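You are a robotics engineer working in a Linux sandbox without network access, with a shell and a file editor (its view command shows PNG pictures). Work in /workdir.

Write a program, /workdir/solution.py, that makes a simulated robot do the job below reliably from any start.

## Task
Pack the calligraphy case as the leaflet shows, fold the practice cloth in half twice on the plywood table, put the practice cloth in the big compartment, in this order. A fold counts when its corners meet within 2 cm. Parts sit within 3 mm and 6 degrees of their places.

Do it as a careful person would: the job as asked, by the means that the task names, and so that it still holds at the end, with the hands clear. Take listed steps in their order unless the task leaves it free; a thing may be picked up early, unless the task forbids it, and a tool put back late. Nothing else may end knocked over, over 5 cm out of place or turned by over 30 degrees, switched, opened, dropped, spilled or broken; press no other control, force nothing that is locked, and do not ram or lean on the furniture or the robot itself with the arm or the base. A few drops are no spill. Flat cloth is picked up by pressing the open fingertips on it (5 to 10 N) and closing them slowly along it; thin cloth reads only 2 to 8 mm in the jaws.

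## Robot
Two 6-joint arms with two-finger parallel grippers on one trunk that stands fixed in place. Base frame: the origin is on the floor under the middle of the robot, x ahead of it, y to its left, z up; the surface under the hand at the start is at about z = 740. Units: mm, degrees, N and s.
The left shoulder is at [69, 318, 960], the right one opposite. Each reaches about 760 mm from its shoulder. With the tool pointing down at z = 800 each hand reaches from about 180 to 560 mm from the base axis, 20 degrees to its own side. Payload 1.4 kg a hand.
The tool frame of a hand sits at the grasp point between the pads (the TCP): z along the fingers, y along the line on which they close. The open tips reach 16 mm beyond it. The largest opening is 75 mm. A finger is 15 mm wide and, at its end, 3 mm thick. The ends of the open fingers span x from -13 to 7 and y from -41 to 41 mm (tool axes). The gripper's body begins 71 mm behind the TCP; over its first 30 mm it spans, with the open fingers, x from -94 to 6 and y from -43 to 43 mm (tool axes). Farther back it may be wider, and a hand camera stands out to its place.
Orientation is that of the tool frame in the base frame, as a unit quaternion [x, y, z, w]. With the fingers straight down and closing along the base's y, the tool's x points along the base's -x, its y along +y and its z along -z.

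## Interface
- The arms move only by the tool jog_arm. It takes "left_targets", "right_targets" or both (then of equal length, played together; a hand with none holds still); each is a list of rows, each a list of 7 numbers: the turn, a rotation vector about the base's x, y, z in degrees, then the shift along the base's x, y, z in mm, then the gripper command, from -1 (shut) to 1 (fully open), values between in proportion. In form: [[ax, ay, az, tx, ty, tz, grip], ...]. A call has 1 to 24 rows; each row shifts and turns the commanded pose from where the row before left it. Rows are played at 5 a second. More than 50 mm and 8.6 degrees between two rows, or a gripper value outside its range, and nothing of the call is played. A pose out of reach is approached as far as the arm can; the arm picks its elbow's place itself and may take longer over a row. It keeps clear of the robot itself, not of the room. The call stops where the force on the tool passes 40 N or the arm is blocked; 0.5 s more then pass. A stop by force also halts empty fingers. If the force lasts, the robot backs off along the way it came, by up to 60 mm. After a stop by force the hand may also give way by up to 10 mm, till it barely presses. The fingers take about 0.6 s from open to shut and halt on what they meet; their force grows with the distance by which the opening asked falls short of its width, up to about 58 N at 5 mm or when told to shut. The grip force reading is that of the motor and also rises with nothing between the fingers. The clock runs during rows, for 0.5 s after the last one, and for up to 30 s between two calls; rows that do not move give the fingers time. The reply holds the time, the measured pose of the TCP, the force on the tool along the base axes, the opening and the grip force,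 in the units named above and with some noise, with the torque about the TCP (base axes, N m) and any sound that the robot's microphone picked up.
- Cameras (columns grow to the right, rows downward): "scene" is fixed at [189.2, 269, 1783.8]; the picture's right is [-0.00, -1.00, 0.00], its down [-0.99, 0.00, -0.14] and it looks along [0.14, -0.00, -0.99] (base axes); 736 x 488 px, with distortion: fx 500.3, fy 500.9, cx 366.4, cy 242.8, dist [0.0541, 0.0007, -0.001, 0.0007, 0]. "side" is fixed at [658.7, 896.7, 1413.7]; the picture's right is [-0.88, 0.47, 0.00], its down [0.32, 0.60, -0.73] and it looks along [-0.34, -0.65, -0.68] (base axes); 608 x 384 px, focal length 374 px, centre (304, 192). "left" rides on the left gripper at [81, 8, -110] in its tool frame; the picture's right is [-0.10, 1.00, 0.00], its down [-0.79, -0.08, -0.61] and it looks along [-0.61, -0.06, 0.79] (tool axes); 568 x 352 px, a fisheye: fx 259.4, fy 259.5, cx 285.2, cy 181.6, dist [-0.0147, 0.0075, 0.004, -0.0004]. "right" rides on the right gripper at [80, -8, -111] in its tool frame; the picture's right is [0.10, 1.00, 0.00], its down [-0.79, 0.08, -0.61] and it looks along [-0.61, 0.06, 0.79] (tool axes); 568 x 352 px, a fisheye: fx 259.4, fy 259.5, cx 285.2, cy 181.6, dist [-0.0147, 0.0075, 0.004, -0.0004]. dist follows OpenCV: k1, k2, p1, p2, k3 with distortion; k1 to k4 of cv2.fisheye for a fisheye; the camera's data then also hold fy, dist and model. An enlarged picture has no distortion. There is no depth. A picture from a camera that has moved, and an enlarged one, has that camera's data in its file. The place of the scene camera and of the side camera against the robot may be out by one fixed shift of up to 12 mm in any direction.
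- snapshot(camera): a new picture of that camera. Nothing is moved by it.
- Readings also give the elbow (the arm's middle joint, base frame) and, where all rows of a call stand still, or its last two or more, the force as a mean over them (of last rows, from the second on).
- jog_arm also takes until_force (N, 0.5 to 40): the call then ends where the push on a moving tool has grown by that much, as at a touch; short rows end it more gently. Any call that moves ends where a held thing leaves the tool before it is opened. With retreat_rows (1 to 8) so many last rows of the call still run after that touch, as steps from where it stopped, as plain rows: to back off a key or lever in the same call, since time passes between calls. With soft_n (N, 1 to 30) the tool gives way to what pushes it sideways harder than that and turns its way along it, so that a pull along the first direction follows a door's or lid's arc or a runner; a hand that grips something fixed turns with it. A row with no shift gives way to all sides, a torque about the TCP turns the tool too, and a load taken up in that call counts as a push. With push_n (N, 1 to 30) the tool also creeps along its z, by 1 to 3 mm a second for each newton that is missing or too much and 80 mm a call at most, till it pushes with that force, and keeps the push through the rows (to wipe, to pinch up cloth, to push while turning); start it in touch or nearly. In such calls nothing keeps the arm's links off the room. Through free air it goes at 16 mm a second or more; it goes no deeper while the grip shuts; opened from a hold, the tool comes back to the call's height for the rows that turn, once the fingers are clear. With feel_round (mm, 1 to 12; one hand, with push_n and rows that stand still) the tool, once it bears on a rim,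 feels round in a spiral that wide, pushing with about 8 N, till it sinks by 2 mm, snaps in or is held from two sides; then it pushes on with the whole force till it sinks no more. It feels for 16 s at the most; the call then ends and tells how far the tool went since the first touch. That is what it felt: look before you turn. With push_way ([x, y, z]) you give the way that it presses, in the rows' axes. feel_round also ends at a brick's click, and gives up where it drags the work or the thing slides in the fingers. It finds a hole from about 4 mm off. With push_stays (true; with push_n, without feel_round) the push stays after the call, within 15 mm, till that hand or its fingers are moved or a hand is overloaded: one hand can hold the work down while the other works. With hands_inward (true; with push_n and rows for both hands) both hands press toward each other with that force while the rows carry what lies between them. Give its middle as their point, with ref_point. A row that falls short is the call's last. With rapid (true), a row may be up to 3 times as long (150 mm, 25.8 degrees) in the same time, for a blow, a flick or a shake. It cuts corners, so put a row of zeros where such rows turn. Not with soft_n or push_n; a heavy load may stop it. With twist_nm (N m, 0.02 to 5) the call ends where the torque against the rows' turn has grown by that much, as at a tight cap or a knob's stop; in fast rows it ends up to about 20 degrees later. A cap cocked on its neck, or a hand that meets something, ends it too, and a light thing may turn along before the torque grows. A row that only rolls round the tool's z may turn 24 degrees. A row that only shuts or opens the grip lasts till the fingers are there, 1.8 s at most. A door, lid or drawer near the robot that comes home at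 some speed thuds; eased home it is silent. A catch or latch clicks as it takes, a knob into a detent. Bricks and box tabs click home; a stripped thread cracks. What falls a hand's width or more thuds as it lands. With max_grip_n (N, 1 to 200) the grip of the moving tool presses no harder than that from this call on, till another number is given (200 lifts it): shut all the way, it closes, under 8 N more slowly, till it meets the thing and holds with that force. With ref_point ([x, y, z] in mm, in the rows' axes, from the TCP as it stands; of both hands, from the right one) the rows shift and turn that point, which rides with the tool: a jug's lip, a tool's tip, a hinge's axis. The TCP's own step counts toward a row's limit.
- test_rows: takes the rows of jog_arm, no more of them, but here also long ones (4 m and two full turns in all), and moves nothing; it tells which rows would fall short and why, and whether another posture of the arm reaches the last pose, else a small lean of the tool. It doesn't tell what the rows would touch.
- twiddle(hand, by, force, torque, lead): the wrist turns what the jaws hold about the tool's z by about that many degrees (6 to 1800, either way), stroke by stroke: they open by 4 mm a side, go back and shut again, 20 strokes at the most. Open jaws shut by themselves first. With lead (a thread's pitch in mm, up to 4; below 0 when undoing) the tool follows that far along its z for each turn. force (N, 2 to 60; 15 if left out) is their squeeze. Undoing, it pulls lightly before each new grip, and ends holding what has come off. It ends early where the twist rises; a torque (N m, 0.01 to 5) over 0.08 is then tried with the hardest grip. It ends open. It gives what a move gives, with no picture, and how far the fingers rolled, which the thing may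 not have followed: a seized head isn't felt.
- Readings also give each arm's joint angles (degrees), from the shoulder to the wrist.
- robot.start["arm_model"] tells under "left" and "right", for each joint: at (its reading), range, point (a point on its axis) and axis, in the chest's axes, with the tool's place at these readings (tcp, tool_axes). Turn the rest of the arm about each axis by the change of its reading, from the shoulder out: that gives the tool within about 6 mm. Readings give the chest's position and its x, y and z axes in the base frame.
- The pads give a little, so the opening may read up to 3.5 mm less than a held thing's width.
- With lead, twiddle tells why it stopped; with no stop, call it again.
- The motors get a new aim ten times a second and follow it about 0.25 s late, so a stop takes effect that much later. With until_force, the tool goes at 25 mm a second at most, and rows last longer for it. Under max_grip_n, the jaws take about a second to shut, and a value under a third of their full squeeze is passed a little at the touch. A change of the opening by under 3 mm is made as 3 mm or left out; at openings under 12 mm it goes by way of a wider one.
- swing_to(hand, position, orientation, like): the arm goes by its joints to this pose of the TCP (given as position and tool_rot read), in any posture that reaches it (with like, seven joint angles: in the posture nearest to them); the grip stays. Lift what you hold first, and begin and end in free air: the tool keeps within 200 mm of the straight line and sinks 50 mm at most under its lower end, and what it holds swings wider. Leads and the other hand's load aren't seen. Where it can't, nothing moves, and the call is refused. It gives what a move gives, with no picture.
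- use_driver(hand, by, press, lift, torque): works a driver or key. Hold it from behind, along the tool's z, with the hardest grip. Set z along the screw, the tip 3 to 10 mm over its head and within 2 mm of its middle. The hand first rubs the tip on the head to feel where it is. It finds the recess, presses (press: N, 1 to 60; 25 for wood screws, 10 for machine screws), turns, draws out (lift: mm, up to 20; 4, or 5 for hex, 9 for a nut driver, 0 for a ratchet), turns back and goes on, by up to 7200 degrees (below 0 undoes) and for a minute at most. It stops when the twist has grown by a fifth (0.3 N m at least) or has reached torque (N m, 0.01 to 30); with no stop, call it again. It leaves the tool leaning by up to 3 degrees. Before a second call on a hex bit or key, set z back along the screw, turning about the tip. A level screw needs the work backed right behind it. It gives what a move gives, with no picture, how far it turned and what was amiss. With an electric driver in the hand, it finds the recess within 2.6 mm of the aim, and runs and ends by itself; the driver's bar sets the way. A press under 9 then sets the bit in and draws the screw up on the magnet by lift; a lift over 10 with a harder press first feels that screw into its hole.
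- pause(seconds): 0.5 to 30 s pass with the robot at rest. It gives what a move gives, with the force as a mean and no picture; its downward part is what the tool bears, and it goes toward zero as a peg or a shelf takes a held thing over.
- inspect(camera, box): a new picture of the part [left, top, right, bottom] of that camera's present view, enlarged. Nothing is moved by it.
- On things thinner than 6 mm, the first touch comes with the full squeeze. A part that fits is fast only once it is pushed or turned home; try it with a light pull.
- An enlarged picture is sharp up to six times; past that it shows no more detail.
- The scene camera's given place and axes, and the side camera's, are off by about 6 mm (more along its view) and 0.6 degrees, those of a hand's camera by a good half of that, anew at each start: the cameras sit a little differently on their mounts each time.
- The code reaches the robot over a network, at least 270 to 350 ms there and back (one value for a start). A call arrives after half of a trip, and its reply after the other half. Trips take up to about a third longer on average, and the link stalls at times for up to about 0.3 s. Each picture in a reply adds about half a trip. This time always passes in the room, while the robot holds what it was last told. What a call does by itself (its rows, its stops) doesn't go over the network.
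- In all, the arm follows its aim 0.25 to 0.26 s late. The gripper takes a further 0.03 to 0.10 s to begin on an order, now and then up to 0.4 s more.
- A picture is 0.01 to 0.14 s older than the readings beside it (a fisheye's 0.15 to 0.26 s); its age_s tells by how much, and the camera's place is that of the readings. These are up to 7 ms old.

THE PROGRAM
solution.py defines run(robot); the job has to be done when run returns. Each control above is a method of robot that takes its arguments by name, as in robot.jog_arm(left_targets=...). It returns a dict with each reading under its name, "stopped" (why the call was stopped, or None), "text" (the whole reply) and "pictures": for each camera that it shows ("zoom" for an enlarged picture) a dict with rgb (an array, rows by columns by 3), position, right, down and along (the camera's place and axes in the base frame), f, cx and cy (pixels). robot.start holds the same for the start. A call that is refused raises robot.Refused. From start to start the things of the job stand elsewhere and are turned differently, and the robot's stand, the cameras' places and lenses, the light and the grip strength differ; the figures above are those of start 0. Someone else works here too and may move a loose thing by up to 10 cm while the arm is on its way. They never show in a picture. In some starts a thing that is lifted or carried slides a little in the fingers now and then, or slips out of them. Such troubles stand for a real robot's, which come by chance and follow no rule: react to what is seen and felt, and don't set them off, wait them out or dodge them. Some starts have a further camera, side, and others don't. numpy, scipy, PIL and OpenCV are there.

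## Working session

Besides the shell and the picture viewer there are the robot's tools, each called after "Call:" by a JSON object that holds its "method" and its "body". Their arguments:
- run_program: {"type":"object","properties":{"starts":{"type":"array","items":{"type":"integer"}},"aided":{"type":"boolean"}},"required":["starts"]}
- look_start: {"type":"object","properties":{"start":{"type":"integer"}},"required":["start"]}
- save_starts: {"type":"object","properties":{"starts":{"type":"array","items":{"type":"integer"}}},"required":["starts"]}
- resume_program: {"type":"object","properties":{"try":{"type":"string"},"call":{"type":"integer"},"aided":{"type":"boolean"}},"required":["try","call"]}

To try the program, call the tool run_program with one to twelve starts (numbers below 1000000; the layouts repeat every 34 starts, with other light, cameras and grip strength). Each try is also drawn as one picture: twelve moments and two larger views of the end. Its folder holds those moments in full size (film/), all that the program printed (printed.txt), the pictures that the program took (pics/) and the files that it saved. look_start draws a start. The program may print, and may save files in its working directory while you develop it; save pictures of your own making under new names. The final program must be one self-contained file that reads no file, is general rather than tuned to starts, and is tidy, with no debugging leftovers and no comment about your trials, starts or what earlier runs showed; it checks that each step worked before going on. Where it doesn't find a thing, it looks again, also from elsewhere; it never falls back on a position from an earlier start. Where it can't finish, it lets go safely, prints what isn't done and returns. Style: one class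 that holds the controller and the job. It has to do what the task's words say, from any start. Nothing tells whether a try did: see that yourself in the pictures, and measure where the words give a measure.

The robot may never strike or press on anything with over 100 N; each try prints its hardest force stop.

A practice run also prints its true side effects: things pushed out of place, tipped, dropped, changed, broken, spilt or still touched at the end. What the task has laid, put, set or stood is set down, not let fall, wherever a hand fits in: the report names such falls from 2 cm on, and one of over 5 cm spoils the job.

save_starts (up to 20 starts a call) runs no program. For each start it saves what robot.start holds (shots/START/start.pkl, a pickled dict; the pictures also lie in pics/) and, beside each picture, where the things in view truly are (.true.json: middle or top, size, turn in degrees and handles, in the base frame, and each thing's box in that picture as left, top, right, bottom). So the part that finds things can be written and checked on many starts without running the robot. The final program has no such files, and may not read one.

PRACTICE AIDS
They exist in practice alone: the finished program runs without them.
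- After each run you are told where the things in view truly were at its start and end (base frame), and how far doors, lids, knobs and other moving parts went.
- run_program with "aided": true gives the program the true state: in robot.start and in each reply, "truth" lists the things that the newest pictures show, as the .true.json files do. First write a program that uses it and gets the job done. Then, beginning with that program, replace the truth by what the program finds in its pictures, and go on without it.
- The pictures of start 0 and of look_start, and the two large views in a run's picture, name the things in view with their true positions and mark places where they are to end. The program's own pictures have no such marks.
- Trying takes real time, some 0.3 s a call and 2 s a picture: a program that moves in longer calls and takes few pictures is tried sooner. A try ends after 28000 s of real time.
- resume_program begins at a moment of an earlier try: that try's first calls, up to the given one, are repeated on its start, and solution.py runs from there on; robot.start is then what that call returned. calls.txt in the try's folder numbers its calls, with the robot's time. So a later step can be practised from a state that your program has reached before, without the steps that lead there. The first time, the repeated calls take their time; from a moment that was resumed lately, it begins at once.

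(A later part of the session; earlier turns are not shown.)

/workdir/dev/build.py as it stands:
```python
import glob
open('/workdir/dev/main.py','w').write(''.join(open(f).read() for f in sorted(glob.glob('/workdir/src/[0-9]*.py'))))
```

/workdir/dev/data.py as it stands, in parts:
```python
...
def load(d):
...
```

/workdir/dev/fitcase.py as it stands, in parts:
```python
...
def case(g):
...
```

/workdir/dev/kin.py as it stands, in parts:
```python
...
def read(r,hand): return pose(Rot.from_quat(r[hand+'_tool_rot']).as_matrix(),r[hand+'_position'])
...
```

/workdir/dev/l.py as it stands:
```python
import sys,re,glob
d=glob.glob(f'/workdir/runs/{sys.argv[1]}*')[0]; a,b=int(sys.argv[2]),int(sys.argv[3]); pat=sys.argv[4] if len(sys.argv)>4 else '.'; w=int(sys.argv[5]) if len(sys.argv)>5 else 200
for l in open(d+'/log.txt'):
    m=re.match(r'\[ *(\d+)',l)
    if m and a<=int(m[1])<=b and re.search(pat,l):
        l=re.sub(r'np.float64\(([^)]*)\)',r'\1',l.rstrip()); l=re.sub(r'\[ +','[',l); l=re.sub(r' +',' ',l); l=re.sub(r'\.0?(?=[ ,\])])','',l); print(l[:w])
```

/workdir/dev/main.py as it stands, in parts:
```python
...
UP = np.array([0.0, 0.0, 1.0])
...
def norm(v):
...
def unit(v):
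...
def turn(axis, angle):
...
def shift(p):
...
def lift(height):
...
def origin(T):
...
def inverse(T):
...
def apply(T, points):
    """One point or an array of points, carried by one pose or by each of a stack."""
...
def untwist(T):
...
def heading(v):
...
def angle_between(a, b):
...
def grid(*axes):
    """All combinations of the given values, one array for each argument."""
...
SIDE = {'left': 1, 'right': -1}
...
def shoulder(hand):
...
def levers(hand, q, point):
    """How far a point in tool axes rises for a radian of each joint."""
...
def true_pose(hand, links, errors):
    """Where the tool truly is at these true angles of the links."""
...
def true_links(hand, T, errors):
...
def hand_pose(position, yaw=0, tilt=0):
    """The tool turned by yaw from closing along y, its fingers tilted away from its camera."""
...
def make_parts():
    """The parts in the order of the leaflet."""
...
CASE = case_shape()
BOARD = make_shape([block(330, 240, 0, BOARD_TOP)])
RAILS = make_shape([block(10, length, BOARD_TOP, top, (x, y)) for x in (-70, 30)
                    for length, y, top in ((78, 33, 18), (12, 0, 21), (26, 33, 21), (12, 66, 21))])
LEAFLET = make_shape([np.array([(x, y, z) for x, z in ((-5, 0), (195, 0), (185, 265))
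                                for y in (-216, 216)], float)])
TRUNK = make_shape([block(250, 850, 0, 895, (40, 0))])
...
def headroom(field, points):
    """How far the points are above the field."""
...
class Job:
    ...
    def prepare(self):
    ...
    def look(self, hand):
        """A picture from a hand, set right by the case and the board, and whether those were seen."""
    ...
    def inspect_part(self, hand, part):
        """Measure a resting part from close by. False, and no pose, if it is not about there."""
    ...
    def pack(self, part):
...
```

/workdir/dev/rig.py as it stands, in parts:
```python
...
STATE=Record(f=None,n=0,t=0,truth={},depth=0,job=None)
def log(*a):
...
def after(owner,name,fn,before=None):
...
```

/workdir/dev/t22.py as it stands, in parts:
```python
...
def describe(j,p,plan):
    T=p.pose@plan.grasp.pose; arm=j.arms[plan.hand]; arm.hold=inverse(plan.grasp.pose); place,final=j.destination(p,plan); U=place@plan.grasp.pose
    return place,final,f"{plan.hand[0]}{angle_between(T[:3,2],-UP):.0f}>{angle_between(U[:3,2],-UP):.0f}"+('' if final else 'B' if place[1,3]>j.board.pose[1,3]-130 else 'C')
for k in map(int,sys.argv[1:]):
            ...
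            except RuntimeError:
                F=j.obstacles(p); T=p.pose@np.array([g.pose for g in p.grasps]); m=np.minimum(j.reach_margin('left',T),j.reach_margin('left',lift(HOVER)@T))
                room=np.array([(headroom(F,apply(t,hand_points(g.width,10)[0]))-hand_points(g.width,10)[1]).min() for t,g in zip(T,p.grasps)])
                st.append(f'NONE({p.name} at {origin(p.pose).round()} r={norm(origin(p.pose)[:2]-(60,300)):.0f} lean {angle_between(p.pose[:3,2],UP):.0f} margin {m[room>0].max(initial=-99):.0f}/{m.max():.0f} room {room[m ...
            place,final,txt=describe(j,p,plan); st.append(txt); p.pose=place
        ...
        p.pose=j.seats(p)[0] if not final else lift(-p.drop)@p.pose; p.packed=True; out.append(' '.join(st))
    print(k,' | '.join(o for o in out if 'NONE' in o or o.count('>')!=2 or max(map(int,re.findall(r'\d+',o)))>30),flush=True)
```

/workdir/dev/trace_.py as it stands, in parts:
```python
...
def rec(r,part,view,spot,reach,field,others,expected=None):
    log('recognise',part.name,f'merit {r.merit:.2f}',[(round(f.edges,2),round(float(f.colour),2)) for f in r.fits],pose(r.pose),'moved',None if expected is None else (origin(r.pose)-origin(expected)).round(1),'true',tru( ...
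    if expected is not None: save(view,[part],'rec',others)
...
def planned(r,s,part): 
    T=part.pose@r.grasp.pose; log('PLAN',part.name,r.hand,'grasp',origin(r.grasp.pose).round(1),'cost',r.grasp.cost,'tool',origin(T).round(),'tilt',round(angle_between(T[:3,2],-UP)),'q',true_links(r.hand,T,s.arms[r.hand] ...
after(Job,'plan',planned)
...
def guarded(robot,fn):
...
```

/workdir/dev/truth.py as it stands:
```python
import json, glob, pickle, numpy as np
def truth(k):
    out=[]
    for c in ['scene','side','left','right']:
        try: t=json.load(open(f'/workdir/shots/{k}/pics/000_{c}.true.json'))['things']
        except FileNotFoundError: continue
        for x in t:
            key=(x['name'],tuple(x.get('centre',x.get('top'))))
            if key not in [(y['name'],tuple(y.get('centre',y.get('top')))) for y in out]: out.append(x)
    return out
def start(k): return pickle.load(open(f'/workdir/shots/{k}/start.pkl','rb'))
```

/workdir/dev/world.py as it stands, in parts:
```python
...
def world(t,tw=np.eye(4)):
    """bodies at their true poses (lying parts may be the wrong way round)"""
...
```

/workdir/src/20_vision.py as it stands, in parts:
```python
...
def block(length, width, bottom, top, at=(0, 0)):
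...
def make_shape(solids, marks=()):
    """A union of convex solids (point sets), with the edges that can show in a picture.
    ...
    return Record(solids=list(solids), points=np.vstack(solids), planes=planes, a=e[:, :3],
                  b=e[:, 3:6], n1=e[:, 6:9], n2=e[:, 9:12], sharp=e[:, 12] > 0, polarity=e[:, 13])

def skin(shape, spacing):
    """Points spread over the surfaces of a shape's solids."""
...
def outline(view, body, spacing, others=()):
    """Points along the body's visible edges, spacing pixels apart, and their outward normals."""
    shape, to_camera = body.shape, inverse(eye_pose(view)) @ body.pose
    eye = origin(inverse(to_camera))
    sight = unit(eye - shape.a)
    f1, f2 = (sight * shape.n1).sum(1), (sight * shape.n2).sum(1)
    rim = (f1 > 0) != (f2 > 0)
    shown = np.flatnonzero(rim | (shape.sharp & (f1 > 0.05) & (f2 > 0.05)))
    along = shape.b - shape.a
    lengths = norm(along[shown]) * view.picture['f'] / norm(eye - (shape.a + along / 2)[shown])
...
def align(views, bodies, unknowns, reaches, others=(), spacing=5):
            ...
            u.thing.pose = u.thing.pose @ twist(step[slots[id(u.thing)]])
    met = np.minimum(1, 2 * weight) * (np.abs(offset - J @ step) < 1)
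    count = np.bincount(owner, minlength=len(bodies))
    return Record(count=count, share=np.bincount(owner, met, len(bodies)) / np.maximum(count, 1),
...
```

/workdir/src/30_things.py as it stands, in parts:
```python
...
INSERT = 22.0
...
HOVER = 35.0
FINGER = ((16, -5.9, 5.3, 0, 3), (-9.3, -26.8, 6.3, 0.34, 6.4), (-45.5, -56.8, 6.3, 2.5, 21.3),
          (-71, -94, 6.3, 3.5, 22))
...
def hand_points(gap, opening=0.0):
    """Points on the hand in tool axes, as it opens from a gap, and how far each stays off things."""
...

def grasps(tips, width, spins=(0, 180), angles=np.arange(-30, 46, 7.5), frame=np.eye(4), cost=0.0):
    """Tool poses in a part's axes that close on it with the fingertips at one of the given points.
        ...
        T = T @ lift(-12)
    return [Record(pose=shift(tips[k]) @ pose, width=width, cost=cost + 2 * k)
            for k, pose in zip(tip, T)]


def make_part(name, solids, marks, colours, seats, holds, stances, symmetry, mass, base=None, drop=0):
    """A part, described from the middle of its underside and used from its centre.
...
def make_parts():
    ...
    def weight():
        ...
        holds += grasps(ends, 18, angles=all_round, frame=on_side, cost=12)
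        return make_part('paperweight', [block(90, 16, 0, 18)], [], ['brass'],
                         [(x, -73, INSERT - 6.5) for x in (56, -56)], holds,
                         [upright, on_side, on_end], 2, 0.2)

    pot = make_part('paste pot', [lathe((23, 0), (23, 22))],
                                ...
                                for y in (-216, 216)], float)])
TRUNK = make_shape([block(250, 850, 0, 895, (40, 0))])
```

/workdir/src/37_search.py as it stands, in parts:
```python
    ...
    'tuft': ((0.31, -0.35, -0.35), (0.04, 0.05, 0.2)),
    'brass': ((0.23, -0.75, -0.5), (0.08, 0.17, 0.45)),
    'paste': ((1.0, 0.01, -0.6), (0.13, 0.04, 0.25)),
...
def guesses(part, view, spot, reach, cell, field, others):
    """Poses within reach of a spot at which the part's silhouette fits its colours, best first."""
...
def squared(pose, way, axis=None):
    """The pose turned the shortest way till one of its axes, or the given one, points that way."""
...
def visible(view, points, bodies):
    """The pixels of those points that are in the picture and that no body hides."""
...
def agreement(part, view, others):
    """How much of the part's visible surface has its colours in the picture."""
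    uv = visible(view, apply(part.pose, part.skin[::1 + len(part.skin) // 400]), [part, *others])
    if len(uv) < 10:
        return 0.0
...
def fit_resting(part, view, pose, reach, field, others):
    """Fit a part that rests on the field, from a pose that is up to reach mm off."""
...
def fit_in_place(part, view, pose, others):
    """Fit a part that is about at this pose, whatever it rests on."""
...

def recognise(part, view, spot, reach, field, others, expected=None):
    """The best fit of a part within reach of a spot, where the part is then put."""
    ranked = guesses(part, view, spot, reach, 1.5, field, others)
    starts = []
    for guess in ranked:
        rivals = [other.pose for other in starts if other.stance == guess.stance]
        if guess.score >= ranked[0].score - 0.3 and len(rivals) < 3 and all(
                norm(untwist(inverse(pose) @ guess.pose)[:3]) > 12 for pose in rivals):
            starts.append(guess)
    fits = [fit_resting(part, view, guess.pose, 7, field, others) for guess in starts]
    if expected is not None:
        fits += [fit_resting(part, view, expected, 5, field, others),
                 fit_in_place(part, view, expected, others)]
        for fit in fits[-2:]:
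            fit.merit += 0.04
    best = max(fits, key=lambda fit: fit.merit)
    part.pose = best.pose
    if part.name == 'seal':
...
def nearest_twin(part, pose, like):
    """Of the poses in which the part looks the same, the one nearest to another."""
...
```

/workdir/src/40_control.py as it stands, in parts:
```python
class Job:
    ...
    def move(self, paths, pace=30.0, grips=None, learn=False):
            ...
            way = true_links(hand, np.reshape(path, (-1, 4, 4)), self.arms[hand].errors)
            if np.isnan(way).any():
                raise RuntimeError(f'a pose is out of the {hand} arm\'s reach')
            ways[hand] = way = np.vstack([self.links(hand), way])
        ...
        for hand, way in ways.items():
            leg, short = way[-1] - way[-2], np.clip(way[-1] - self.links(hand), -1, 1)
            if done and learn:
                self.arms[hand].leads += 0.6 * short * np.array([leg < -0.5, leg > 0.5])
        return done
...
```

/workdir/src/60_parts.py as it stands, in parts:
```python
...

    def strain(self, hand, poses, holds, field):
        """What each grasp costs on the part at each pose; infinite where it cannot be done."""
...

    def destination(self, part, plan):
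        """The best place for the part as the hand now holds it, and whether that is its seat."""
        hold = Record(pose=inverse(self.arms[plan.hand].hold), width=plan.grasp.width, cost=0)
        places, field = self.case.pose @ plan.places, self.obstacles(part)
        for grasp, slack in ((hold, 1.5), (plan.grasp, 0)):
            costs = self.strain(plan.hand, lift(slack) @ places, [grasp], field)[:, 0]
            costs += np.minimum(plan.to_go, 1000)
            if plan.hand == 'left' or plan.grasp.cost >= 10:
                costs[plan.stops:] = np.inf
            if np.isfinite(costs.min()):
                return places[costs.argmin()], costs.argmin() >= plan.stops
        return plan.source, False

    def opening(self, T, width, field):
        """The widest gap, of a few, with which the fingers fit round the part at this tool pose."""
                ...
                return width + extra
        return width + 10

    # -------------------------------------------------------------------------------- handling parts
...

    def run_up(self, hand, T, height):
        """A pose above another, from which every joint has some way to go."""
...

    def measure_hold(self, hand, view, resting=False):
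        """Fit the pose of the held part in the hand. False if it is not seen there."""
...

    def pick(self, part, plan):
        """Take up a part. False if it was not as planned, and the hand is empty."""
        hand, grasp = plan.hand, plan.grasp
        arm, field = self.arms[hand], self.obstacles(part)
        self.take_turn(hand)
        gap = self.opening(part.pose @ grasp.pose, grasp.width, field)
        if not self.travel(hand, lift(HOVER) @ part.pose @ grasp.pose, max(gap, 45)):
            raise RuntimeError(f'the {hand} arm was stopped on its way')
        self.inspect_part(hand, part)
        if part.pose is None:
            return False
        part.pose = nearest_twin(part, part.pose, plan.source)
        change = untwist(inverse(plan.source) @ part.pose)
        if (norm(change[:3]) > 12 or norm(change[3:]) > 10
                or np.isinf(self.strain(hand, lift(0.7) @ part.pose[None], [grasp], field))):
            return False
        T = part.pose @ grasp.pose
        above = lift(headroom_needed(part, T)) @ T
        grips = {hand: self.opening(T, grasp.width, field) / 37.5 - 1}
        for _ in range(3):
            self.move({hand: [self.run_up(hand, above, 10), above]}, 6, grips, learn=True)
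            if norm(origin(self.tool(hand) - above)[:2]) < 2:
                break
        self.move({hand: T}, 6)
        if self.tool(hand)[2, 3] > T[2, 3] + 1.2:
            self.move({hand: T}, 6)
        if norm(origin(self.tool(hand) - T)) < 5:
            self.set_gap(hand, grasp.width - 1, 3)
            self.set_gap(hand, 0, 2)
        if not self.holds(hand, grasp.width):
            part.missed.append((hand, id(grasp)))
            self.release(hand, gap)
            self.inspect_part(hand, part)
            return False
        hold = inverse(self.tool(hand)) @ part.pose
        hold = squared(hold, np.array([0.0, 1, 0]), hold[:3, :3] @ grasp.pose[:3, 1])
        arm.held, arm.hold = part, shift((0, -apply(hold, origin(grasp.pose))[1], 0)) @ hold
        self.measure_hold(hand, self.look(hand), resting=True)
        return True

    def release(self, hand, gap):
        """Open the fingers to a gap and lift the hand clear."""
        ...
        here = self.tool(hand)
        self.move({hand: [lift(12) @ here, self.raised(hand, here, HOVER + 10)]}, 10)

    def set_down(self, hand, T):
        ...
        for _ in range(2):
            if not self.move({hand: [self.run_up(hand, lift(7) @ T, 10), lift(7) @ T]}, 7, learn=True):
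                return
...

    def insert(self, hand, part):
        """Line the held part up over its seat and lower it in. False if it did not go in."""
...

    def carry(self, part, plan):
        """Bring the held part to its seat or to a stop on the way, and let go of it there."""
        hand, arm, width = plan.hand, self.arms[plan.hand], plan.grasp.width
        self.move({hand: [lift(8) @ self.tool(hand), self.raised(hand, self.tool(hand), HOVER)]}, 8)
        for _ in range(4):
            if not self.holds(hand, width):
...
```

View /workdir/view/a.png

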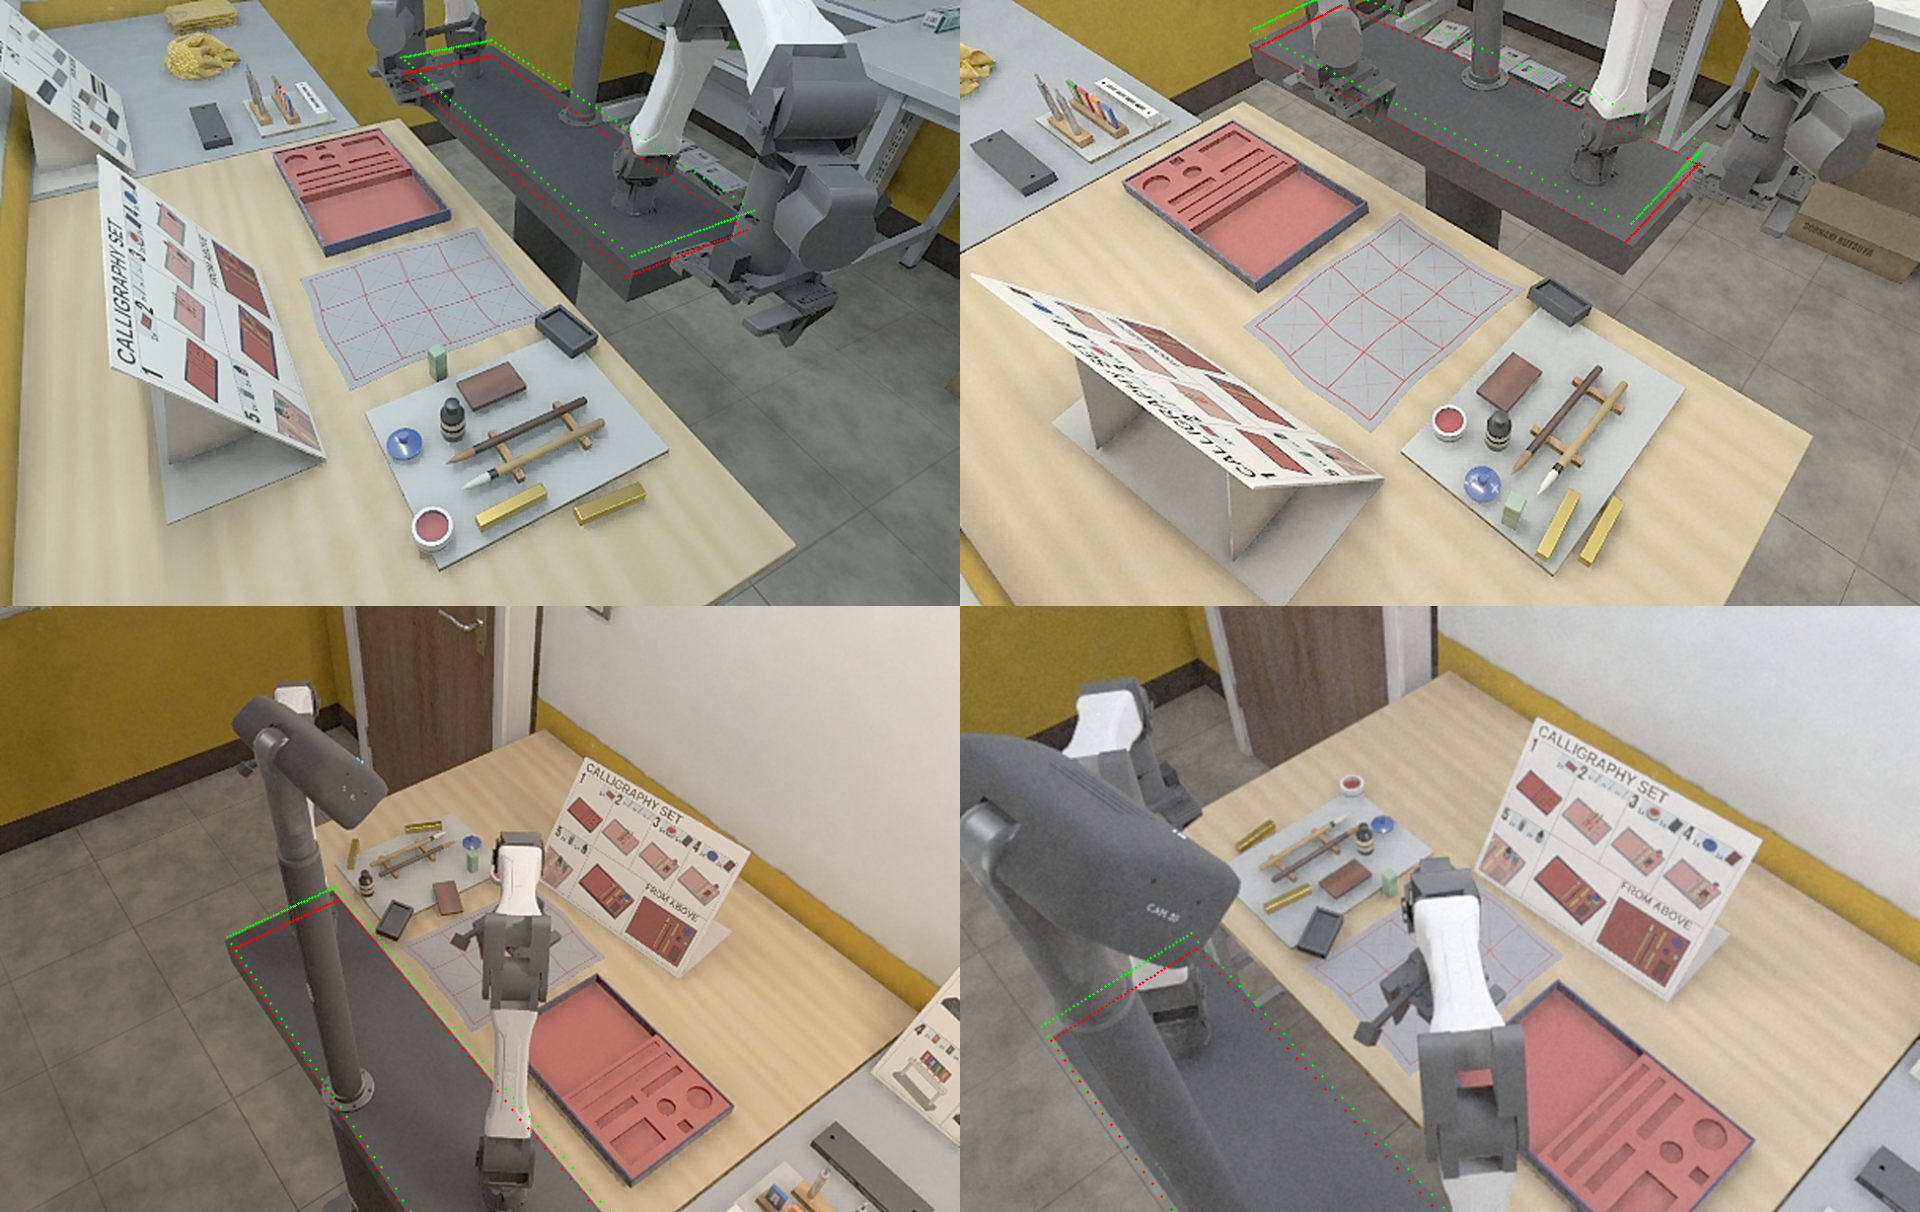

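```bash
cd /workdir
python - <<'E'
import re
def sub(f,a,b,n=1):
    s=open(f).read(); assert s.count(a)>=1,(f,a); open(f,'w').write(s.replace(a,b) if n==0 else s.replace(a,b,n))
f='src/20_vision.py'
sub(f,"""sharp=e[:, 12] > 0, polarity=e[:, 13])""","""sharp=e[:, 12] > 0, polarity=e[:, 13],
                  polished=False)""")
sub(f,'''    """Points along the body's visible edges, spacing pixels apart, and their outward normals."""''','''    """Points along the body's visible edges, spacing pixels apart, and their outward normals.

    The sides of a polished body mirror the ground, so only the edges of its top count.
    """''')
sub(f,"""    shown = np.flatnonzero(rim | (shape.sharp & (f1 > 0.05) & (f2 > 0.05)))
""","""    shown = rim | (shape.sharp & (f1 > 0.05) & (f2 > 0.05))
    if shape.polished:
        shown &= np.maximum(shape.n1 @ body.pose[2, :3], shape.n2 @ body.pose[2, :3]) > 0.5
    shown = np.flatnonzero(shown)
""")
sub(f,"""    met = np.minimum(1, 2 * weight) * (np.abs(offset - J @ step) < 1)
""","""    leeway = np.array([2 if body.shape.polished else 1 for body in bodies])
    met = np.minimum(1, 2 * weight) * (np.abs(offset - J @ step) < leeway[owner])
""")
f='src/30_things.py'
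sub(f,"TRUNK = make_shape([block(250, 850, 0, 895, (40, 0))])","TRUNK = make_shape([block(246, 846, 0, 860, (40, 0)), block(130, 740, 0, 1000, (50, 0))])")
sub(f,"angles=np.arange(-30, 46, 7.5)","angles=np.arange(-30, 53, 7.5)")
sub(f,"""    return [Record(pose=shift(tips[k]) @ pose, width=width, cost=cost + 2 * k)
            for k, pose in zip(tip, T)]
""","""    return [Record(pose=shift(tips[k]) @ pose, width=width, span=width, cost=cost + 2 * k)
            for k, pose in zip(tip, T)]


def askew(part, grasp):
    \"\"\"Tool poses turned, rolled or drawn back from a grasp on a resting part, and what each costs.

    The part turns into the square grasp as the fingers close.
    \"\"\"
    T = part.pose @ grasp.pose
    pivot = shift(apply(T, 16 * UP)) @ turn(Z, heading(T[:3, Y]))
    yaw, roll, back = grid(np.arange(-30, 31, 10), np.arange(-24, 25, 8), (0, 4, 8))
    change = turn(Z, yaw) @ turn(Y, roll)
    tips = apply(inverse(pivot) @ T, [(0, side * (grasp.width / 2 + 7), 16) for side in (1, -1)])
    rise = tips[:, 2].min() - apply(change, tips)[..., 2].min(1)
    poses = lift(rise + 0.4 * back) @ pivot @ change @ inverse(pivot) @ T @ lift(-0.6 * back)
    return poses, 4 + (yaw / 7) ** 2 + (roll / 5) ** 2 + back


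def straddled(part, grasp, T):
    \"\"\"The grasp made from a tool pose askew of it; None if the fingers would miss the part.\"\"\"
    x, y, z = apply(inverse(T) @ part.pose, part.skin).T
    edge = np.interp(-z, -np.array(FINGER)[:, 0], np.array(FINGER)[:, 1])
    across = apply(inverse(grasp.pose), part.skin)[:, 1]
    gripped = (z < 12) & (x > edge + 1) & (x < 5)
    if not all((gripped & (side * across > grasp.width / 2 - 1)).any() for side in (1, -1)):
        return None
    passed = y[(z < 18) & (x > edge - 3) & (x < 9)]
    pose = inverse(part.pose) @ T @ shift((0, (passed.min() + passed.max()) / 2, 0))
    return Record(pose=pose, width=grasp.width, span=np.ptp(passed), cost=grasp.cost)
""")
sub(f,"""        return make_part('paperweight', [block(90, 16, 0, 18)], [], ['brass'],
                         [(x, -73, INSERT - 6.5) for x in (56, -56)], holds,
                         [upright, on_side, on_end], 2, 0.2)
""","""        part = make_part('paperweight', [block(90, 16, 0, 18)], [], ['brass'],
                         [(x, -73, INSERT - 6.5) for x in (56, -56)], holds, [upright, on_end], 2, 0.2)
        part.shape.polished = True
        return part
""")
f='src/37_search.py'
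sub(f,"'brass': ((0.23, -0.75, -0.5), (0.08, 0.17, 0.45)),","'brass': ((0.24, -0.85, -0.3), (0.08, 0.2, 0.6)),")
sub(f,"""    uv = visible(view, apply(part.pose, part.skin[::1 + len(part.skin) // 400]), [part, *others])
""","""    points = apply(part.pose, part.skin[::1 + len(part.skin) // 400])
    if part.shape.polished:
        top = squared(part.pose, UP)[2, :3] @ part.pose[:3, :3].T
        points = points[points @ top > (points @ top).max() - 1]
    uv = visible(view, points, [part, *others])
""")
s=open(f).read()
a=s.index('def recognise('); b=s.index("    best = max(fits, key=lambda fit: fit.merit)")
s=s[:a]+'''def recognise(part, view, spot, reach, field, others, expected=None):
    """The best fit of a part within reach of a spot, where the part is then put."""
    fits, starts = [], []
    if expected is not None:
        fits = [fit_resting(part, view, expected, 5, field, others),
                fit_in_place(part, view, expected, others)]
        for fit in fits:
            fit.merit += 0.04
    if all(fit.merit < 0.95 for fit in fits):
        ranked = guesses(part, view, spot, reach, 1.5, field, others)
        for guess in ranked:
            rivals = [other.pose for other in starts if other.stance == guess.stance]
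            if guess.score >= ranked[0].score - 0.3 and len(rivals) < 3 and all(
                    norm(untwist(inverse(pose) @ guess.pose)[:3]) > 12 for pose in rivals):
                starts.append(guess)
        fits += [fit_resting(part, view, guess.pose, 7, field, others) for guess in starts]
'''+s[b:]
open(f,'w').write(s)
f='src/40_control.py'
sub(f,"""            if np.isnan(way).any():
""","""            if self.reach_margin(hand, np.reshape(path, (-1, 4, 4))).min() < -2.5:
""")
sub(f,"self.arms[hand].leads += 0.6 * short * np.array([leg < -0.5, leg > 0.5])","self.arms[hand].leads += 0.35 * short * np.array([leg < -0.3, leg > 0.3])")
sub(f,"np.clip(way[-1] - self.links(hand), -1, 1)","np.clip(way[-1] - self.links(hand), -0.6, 0.6)")
E
sed -n 1,400p src/60_parts.py > /tmp/old60.py; python - <<'E'
f='/workdir/src/60_parts.py'
s=open(f).read()
def sub(a,b):
    global s
    assert s.count(a)==1,a; s=s.replace(a,b)
def between(a,b,new):
    global s
    i=s.index(a); j=s.index(b,i); s=s[:i]+new+s[j:]
between("    def strain(","    def destination(",'''    def strain(self, hand, T, spans, field):
        """What it costs to open or close the fingers at tool poses; infinite where it cannot be."""
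        tilt = angle_between(T[..., :3, 2], -UP)
        spans = np.broadcast_to(np.ceil(spans), tilt.shape)
        margin, room = np.full(tilt.shape, -1.0), np.full(tilt.shape, -1.0)
        near = (tilt < 66) & (spans < 67)
        margin[near] = np.minimum(self.reach_margin(hand, T[near]),
                                  self.reach_margin(hand, lift(14) @ T[near]))
        for span in np.unique(spans[margin > 2]):
            points, keep_off = hand_points(span, 10)
            chosen = np.argwhere((margin > 2) & (spans == span))
            for chunk in np.array_split(chosen, 1 + len(chosen) // 2000):
                index = tuple(chunk.T)
                room[index] = (headroom(field, apply(T[index], points)) - keep_off).min(1)
        cost = 0.1 + (tilt / 12) ** 2 + np.maximum(0, 10 - margin) + 2 * np.maximum(0, 2 - room)
        return np.where(room > 0, cost, np.inf)

    def ways_askew(self, part, hand, onward, field):
        """A few ways to take a part that no square grasp suits, with their costs."""
        ways = []
        for grasp, cost in zip(part.grasps, onward):
            T = part.pose @ grasp.pose
            if np.isfinite(cost) and T[2, 2] < -0.5 and abs(T[2, 1]) < 0.5:
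                poses, costs = askew(part, grasp)
                costs = costs + cost + self.strain(hand, poses, grasp.width, field)
                ways += [(c, pose, grasp) for c, pose in zip(costs, poses) if np.isfinite(c)]
        found = []
        for cost, pose, grasp in sorted(ways, key=lambda way: way[0]):
            entry = straddled(part, grasp, pose)
            if entry and np.isfinite(self.strain(hand, part.pose @ entry.pose[None], entry.span, field)):
                found.append(Record(cost=cost, hand=hand, grasp=grasp, entry=entry))
            if len(found) == 30:
                break
        return found

    def plan(self, part):
        """The first grasp on the cheapest way to the part's seat, by way of stops where needed."""
        field = self.obstacles(part)
        stops, tolls = self.stops(part, field)
        seats = lift(part.drop) @ self.seats(part)
        poses = np.concatenate([stops, seats, part.pose[None]])
        holds, spans, prices = (np.array([getattr(grasp, key) for grasp in part.grasps])
                                for key in ('pose', 'span', 'cost'))
        strains = {hand: self.strain(hand, poses[:, None] @ holds, spans, field) + prices
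                   for hand in SIDE}
        strains['left'][len(stops):-1] = np.inf
        strains['right'][len(stops):-1] *= np.where(prices < 10, 4, np.inf)
        to_go = np.r_[np.full(len(stops), np.inf), np.zeros(len(seats))]
        for _ in range(4):
            onward = {hand: (strain[:-1] + to_go[:, None]).min(0) for hand, strain in strains.items()}
            totals = np.array([strains[hand] + onward[hand] for hand in SIDE])
            to_go[:len(stops)] = totals[:, :len(stops)].min((0, 2)) + tolls + 25
        ways = [Record(cost=cost, hand=hand, grasp=grasp, entry=grasp)
                for hand, costs in zip(SIDE, totals[:, -1])
                for grasp, cost in zip(part.grasps, costs) if np.isfinite(cost)]
        if len(ways) < 3:
            for hand in SIDE:
                ways += self.ways_askew(part, hand, onward[hand] + prices + 10, field)
        if not ways:
            raise RuntimeError(f'no hand can take the {part.name} where it lies')
        way = min(ways, key=lambda way: way.cost + 12 * part.missed.count((way.hand, id(way.grasp))))
        return Record(**vars(way), source=part.pose, to_go=to_go, stops=len(stops),
                      places=inverse(self.case.pose) @ poses[:-1])

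''')
between("    def destination(","    def opening(",'''    def destination(self, part, plan):
        """The best place for the part as the hand now holds it, and whether that is its seat."""
        places, field = self.case.pose @ plan.places, self.obstacles(part)
        for hold, slack in ((inverse(self.arms[plan.hand].hold), 1.5), (plan.grasp.pose, 0)):
            costs = self.strain(plan.hand, lift(slack) @ places @ hold, plan.grasp.width, field)
            costs[plan.stops:] *= np.inf if plan.hand == 'left' or plan.grasp.cost >= 10 else 4
            costs += np.minimum(plan.to_go, 1000)
            if np.isfinite(costs.min()):
                return places[costs.argmin()], costs.argmin() >= plan.stops
        return plan.source, False

''')
sub("        return width + 10\n","        return min(width + 10, 75)\n")
between("    def run_up(","    def measure_hold(",'''    def run_up(self, hand, T, above):
        """A pose about at one above another, from which every joint has some way to go."""
        errors = self.arms[hand].errors
        links, start = true_links(hand, np.array([T, above]), errors)
        way = np.nan_to_num(start - links)
        way = np.where(way < 0, -1, 1) * np.maximum(np.abs(way), (0.6, 0.6, 0.6, 0.8, 0.8, 1.0))
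        return true_pose(hand, links + way, errors)

''')
between("    def pick(","    def release(",'''    def pick(self, part, plan):
        """Take up a part. False if it was not as planned, and the hand is empty."""
        hand, grasp, entry = plan.hand, plan.grasp, plan.entry
        arm, field = self.arms[hand], self.obstacles(part)
        self.take_turn(hand)
        if not self.travel(hand, self.raised(hand, part.pose @ entry.pose, HOVER), max(entry.span + 14, 45)):
            raise RuntimeError(f'the {hand} arm was stopped on its way')
        self.inspect_part(hand, part)
        if part.pose is None:
            return False
        part.pose = nearest_twin(part, part.pose, plan.source)
        T, change = part.pose @ entry.pose, untwist(inverse(plan.source) @ part.pose)
        if (norm(change[:3]) > 12 or norm(change[3:]) > 10
                or np.isinf(self.strain(hand, lift(0.7) @ T[None], entry.span, field))):
            return False
        gap, outward = self.opening(T, entry.span, field), unit(UP - T[2, 1] * T[:3, 1])
        above = shift(headroom_needed(part, T) * outward) @ T
        if self.reach_margin(hand, above) < 1:
            above = lift(14) @ T
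        for _ in range(3):
            self.move({hand: [self.run_up(hand, above, lift(10) @ above), above]}, 6,
                      {hand: gap / 37.5 - 1}, learn=True)
            if norm(origin(self.tool(hand) - above)[:2]) < (gap - entry.span) / 6:
                break
        self.move({hand: T}, 6)
        if self.tool(hand)[2, 3] > T[2, 3] + 1.2:
            self.move({hand: T}, 6)
        if norm(origin(self.tool(hand) - T)) < 5:
            self.set_gap(hand, grasp.width - 1, 3 if entry is grasp else 8)
            self.set_gap(hand, 0, 2)
        rolled = part.shape.polished and (arm.gap > 16.6) != (grasp.width > 17)
        if rolled or not self.holds(hand, grasp.width):
            if self.holds(hand, grasp.width):
                part.pose = part.pose @ turn(X, 90)
            else:
                part.missed.append((hand, id(grasp)))
            self.release(hand, gap)
            self.inspect_part(hand, part)
            return False
        hold = inverse(self.tool(hand)) @ part.pose
        hold = squared(hold, np.array([0.0, 1, 0]), hold[:3, :3] @ grasp.pose[:3, 1])
        arm.held, arm.hold = part, shift((0, -apply(hold, origin(grasp.pose))[1], 0)) @ hold
        self.measure_hold(hand, self.look(hand), resting=entry is grasp)
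        return True

''')
sub("""        self.move({hand: [lift(12) @ here, self.raised(hand, here, HOVER + 10)]}, 10)
""","""        self.move({hand: [self.raised(hand, here, height) for height in (12, HOVER + 10)]}, 10)
""")
sub("""self.run_up(hand, lift(7) @ T, 10), lift(7) @ T]}""","""self.run_up(hand, lift(7) @ T, lift(17) @ T), lift(7) @ T]}""")
between("    def insert(","    def carry(",'''    def aim(self, hand, part, seat):
        """The turns of shoulder and wrist that put the held part on its pocket's rim, centred.

        Also gives how many mm a degree of each joint moves the part.
        """
        arm = self.arms[hand]
        links = self.links(hand) + np.vstack([np.zeros(6), 0.1 * np.eye(6)])
        poses = inverse(seat) @ true_pose(hand, links, arm.errors) @ arm.hold
        foot = part.height / 2 * UP
        miss = np.c_[apply(poses, -foot) + foot - part.depth * UP,
                     part.radius * poses[:, 1, 0] if part.symmetry else links[:, 5] - links[0, 5]]
        slope, turns, used = (miss[1:] - miss[0]) / 0.1, np.zeros(6), [1, 3, 4, 5]
        turns[used] = np.linalg.solve(slope[used].T, -miss[0])
        return turns, norm(slope)

    def insert(self, hand, part):
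        """Line the held part up over its seat and lower it in. False if it did not go in.

        The joints stick and slip, so the fewer move, the better the aim: the wrist alone lines
        the part up, and the shoulder alone takes it past the rim.
        """
        arm, shoulder_only = self.arms[hand], np.eye(6)[1]
        for _ in range(5):
            seat = self.misfit(part, part.pose).seat
            T = lift(part.depth) @ seat @ inverse(arm.hold)
            if self.reach_margin(hand, T) < 1:
                return False
            links = true_links(hand, T, arm.errors)
            per_mm = shoulder_only * np.degrees(1 / levers(hand, links, origin(arm.hold))[1])
            T = true_pose(hand, links + 6.5 * per_mm, arm.errors)
            path = [self.run_up(hand, T, lift(10) @ T), T]
            for nudge in range(9):
                if not self.move({hand: path}, 5, learn=True):
                    return False
                view = self.look(hand)
                if not view.placed or not self.measure_hold(hand, view):
                    return False
                turns, reach = self.aim(hand, part, seat)
                wrong = np.abs(turns) * reach > (0.8 if part.drop else 0.4) + 0.04 * nudge
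                wrong[1] = False
                if not wrong.any():
                    break
                end = self.links(hand) + turns * wrong
                start = end - np.sign(turns) * wrong * np.maximum(np.abs(turns), 0.6)
                path = true_pose(hand, np.array([start, end]), arm.errors)
            past_rim = true_pose(hand, self.links(hand) + turns * shoulder_only - 2.5 * per_mm, arm.errors)
            if not self.move({hand: [past_rim, lift(part.drop - 2) @ seat @ inverse(arm.hold)]}, 3):
                return False
            self.measure_hold(hand, self.look(hand))
            if self.misfit(part, part.pose).above < part.drop + 2.5:
                return True
        return False

''')
sub("""        self.move({hand: [lift(8) @ self.tool(hand), self.raised(hand, self.tool(hand), HOVER)]}, 8)
""","""        self.move({hand: [self.raised(hand, self.tool(hand), height) for height in (8, HOVER)]}, 8)
""")
open(f,'w').write(s)
E
cat >> dev/trace_.py <<'E'
after(Job,'aim',lambda r,s,hand,part,seat:log('aim mm',(r[0]*r[1])[[1,3,4,5]]))
E
python - <<'E'
s=open('/workdir/dev/trace_.py').read()
s=s.replace("[(round(f.edges,2),round(float(f.colour),2)) for f in r.fits]","[(round(float(f.edges),2),round(float(f.colour),2)) for f in r.fits[:5]]")
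s=s.replace("T=part.pose@r.grasp.pose;","T=part.pose@r.entry.pose;").replace("'cost',r.grasp.cost,","'cost',r.grasp.cost,'' if r.entry is r.grasp else 'ASKEW %s'%untwist(inverse(r.grasp.pose)@r.entry.pose).round(),")
open('/workdir/dev/trace_.py','w').write(s)
s=open('/workdir/dev/t22.py').read()
s=s.replace('''T=p.pose@plan.grasp.pose; arm''','''T=p.pose@plan.entry.pose; arm''').replace('''f"{plan.hand[0]}{angle''','''('' if plan.entry is plan.grasp else f'ASKEW({p.name} {untwist(inverse(plan.grasp.pose)@plan.entry.pose).round().astype(int).tolist()} span {plan.entry.span:.0f})')+f"{plan.hand[0]}{angle''')
s=s.replace(''' n={np.isfinite(j.strain("left",p.pose[None],p.grasps,F)).sum()}''','').replace("lift(HOVER)@T","lift(14)@T").replace("if 'NONE' in o or","if 'NONE' in o or 'ASKEW' in o or")
open('/workdir/dev/t22.py','w').write(s)
E
python dev/build.py; cd dev; (time python t22.py $(seq 0 2 33) > o1.txt) 2>&1 | grep real & python t22.py $(seq 1 2 33) > o2.txt; wait; cat o1.txt o2.txt | sort -n | cut -c1-330
```

```text
real	2m32.167s
0 l60>30C r0>0
1 r24>15
2 ASKEW(paperweight [16, 0, 10, 0, 3, -1] span 23)l10>8C r0>0
3 ASKEW(paperweight [0, 0, 0, -1, 0, -8] span 16)l15>15C r0>0 | ASKEW(ink stone [-8, 0, 0, 0, -1, 5] span 55)l5>0C r0>0
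4 
5 l45>45C r0>0
6 
7 
8 l60>30C r0>0 | ASKEW(ink stone [-8, 0, 0, 0, -1, 4] span 55)l7>0C r0>0
9 
10 l38>38C r0>0
11 
12 ASKEW(paperweight [-16, 0, 0, 0, -4, -4] span 19)l16>0C r0>0
13 l45>45C r37>53C r0>0
14 
15 ASKEW(seal [-32, 4, -10, -5, -6, -2] span 33)l47>45C r0>0
16 NONE(paste pot at [693. 542. 756.] r=678 lean 14 margin -90/-90 room -99.0) | NONE(pot cover at [648. 467. 764.] r=611 lean 0 margin 35/58 room 17.4) | l8>8B l45>45C r0>0
17 l8>8B l45>45C r0>0
18 
19 
20 ASKEW(ink stone [-8, 0, 0, 0, -1, 4] span 55)l8>0C r0>0
21 ASKEW(stone cover [-25, -3, -6, 5, -5, 5] span 62)l38>38C r0>0
22 
23 
24 
25 
26 NONE(stone cover at [590. 564. 755.] r=592 lean 13 margin -90/-90 room -99.0) | l37>53C r0>0
27 
28 l45>45C r0>0
29 ASKEW(paperweight [-5, 0, 12, 0, 0, 1] span 22)l14>8C r0>0
30 
31 l39>53C r0>0 | ASKEW(stone cover [-12, -1, 5, 3, -2, -4] span 57)l31>30C r0>0 | ASKEW(ink bottle [12, 1, 3, -2, 3, -2] span 35)l38>38B l37>53C r0>0
32 l45>45C r0>0
33 l32>45C r0>0 | l45>45C r0>0
```

```bash
cd /workdir/dev; cat > t28.py <<'E'
from world import *
class Fake: start=start(0)
j=Job(Fake)
for tilt in (0,10,20,30,40,45,50,55,60):
    r=np.arange(400,760); T=hand_pose(np.c_[60+r,300+0*r,752+0*r],0,tilt)@lift(-16); ok=j.reach_margin('left',T)>2
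    pts,keep=hand_points(46,10); print(tilt,r[ok].max(),(apply(T[0],pts)[:,2]-keep)[-30:].min().round()-752,end=' | ')
    T=shift(np.c_[60+r,300+0*r,752+0*r])@turn(Y,-tilt)@hand_pose(np.zeros(3),90,0)@lift(-16); print(r[j.reach_margin('left',T)>2].max())
for k,i in ((16,4),(26,7),(21,7),(31,7)):
    W=world(truth(k)); p=W.parts[i]; b=heading(origin(p.pose)-shoulder('left')); print(k,(turn(Z,-b)@shift(-shoulder('left')*[1,1,0])@p.pose).round(2)[:3], origin(inverse(W.board.pose)@p.pose))
ims=[]
for k in (16,26):
    p=start(k)['pictures']['scene']; ims.append(cv2.resize(p['rgb'][:,:,::-1],None,fx=1.3,fy=1.3))
cv2.imwrite('/workdir/view/a.png',np.hstack([i[:600] for i in ims]))
E
python t28.py
```

```text
0 485 73.0 | 528
10 530 70.0 | 573
20 576 65.0 | 617
30 621 43.0 | 658
40 663 19.0 | 695
45 682 6.0 | 711
50 700 -6.0 | 725
55 716 -19.0 | 736
60 730 -32.0 | 746
16 [[ -0.55   0.8    0.23 677.68]
 [ -0.83  -0.55  -0.09   0.  ]
 [  0.05  -0.24   0.97 756.27]] [180.    67.    16.27]
26 [[ -0.1    0.97   0.2  592.11]
 [ -0.99  -0.08  -0.1   -0.  ]
 [ -0.08  -0.21   0.97 755.17]] [176.63  91.93  15.17]
21 [[ -0.21  -0.94   0.28 581.01]
 [  0.98  -0.2    0.07   0.  ]
 [ -0.01   0.29   0.96 754.04]] [171.   126.    14.04]
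31 [[  0.21  -0.98   0.   572.49]
 [  0.98   0.21   0.     0.  ]
 [  0.     0.     1.   757.5 ]] [155.  -97.   17.5]
```

View /workdir/view/a.png

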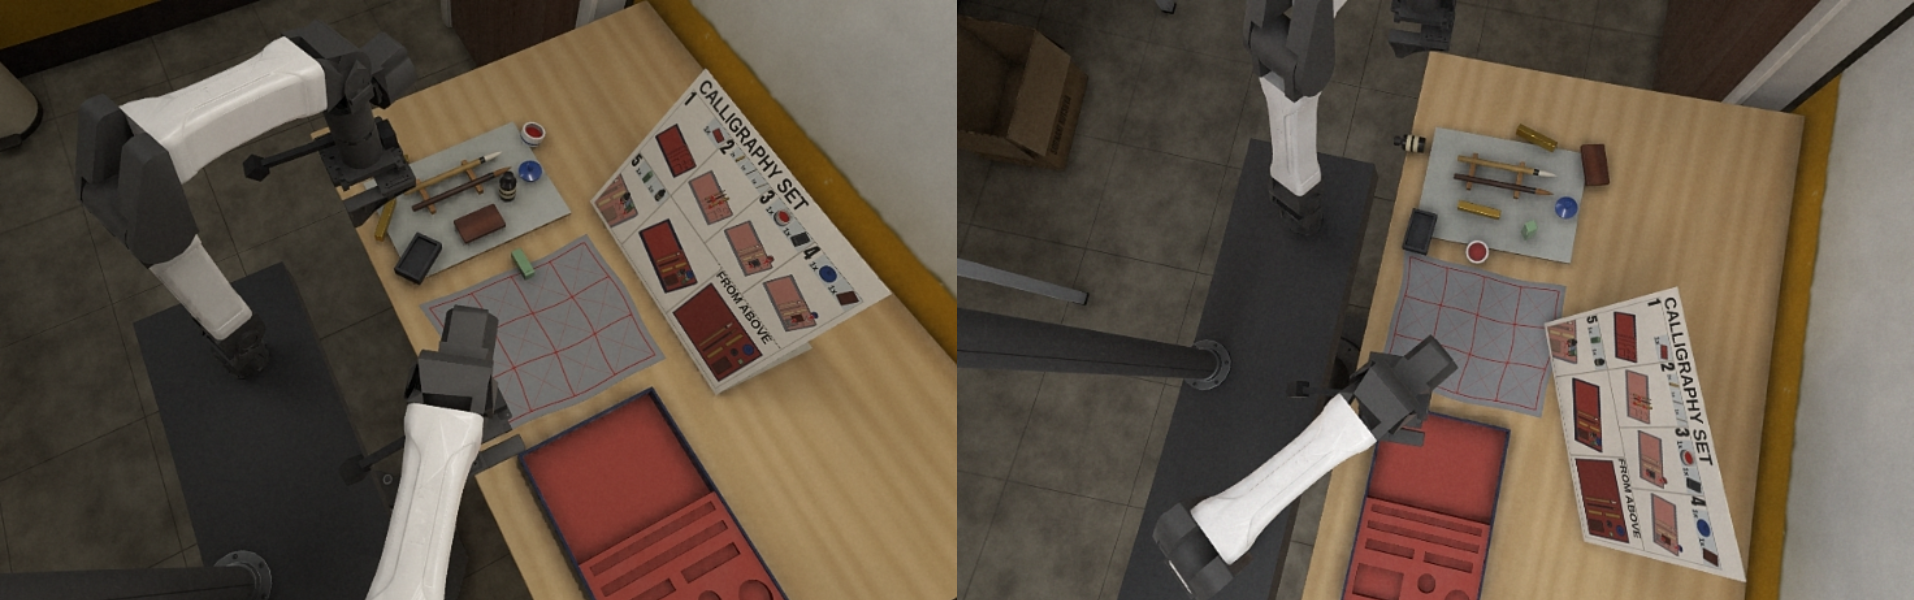

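```bash
cd /workdir
cat >> dev/trace_.py <<'E'
def checkpoint(job,tag):
    d={k:v for k,v in vars(job).items() if k!='robot'}; pickle.dump((d,job.robot.start),open(f'ck_{STATE.n}_{tag}.pkl','wb'))
def restore(job,f):
    d,start=pickle.load(open(f,'rb')); new=make_parts()
    for p,o in zip(new,d['parts']): p.pose,p.packed=o.pose,o.packed
    for k,shape in (('case',CASE),('board',BOARD),('rails',RAILS),('leaflet',LEAFLET),('trunk',TRUNK)): d[k].shape=shape
    d['parts']=new; vars(job).update(d); job.robot.start=start
E
cat > dev/sol_pack.py <<'E'
import sys; sys.path.insert(0,'/workdir/dev')
from trace_ import *
def work(job):
    job.prepare()
    for part in job.parts:
        try: job.pack(part)
        except RuntimeError as e:
            log(traceback.format_exc()); print('FAILED',part.name,e,STATE.n)
            if any(a.held for a in job.arms.values()): return
    checkpoint(job,'packed')
def run(robot): guarded(robot,work)
E
cp dev/sol_pack.py solution.py; python dev/build.py
```

```text
(no output)
```

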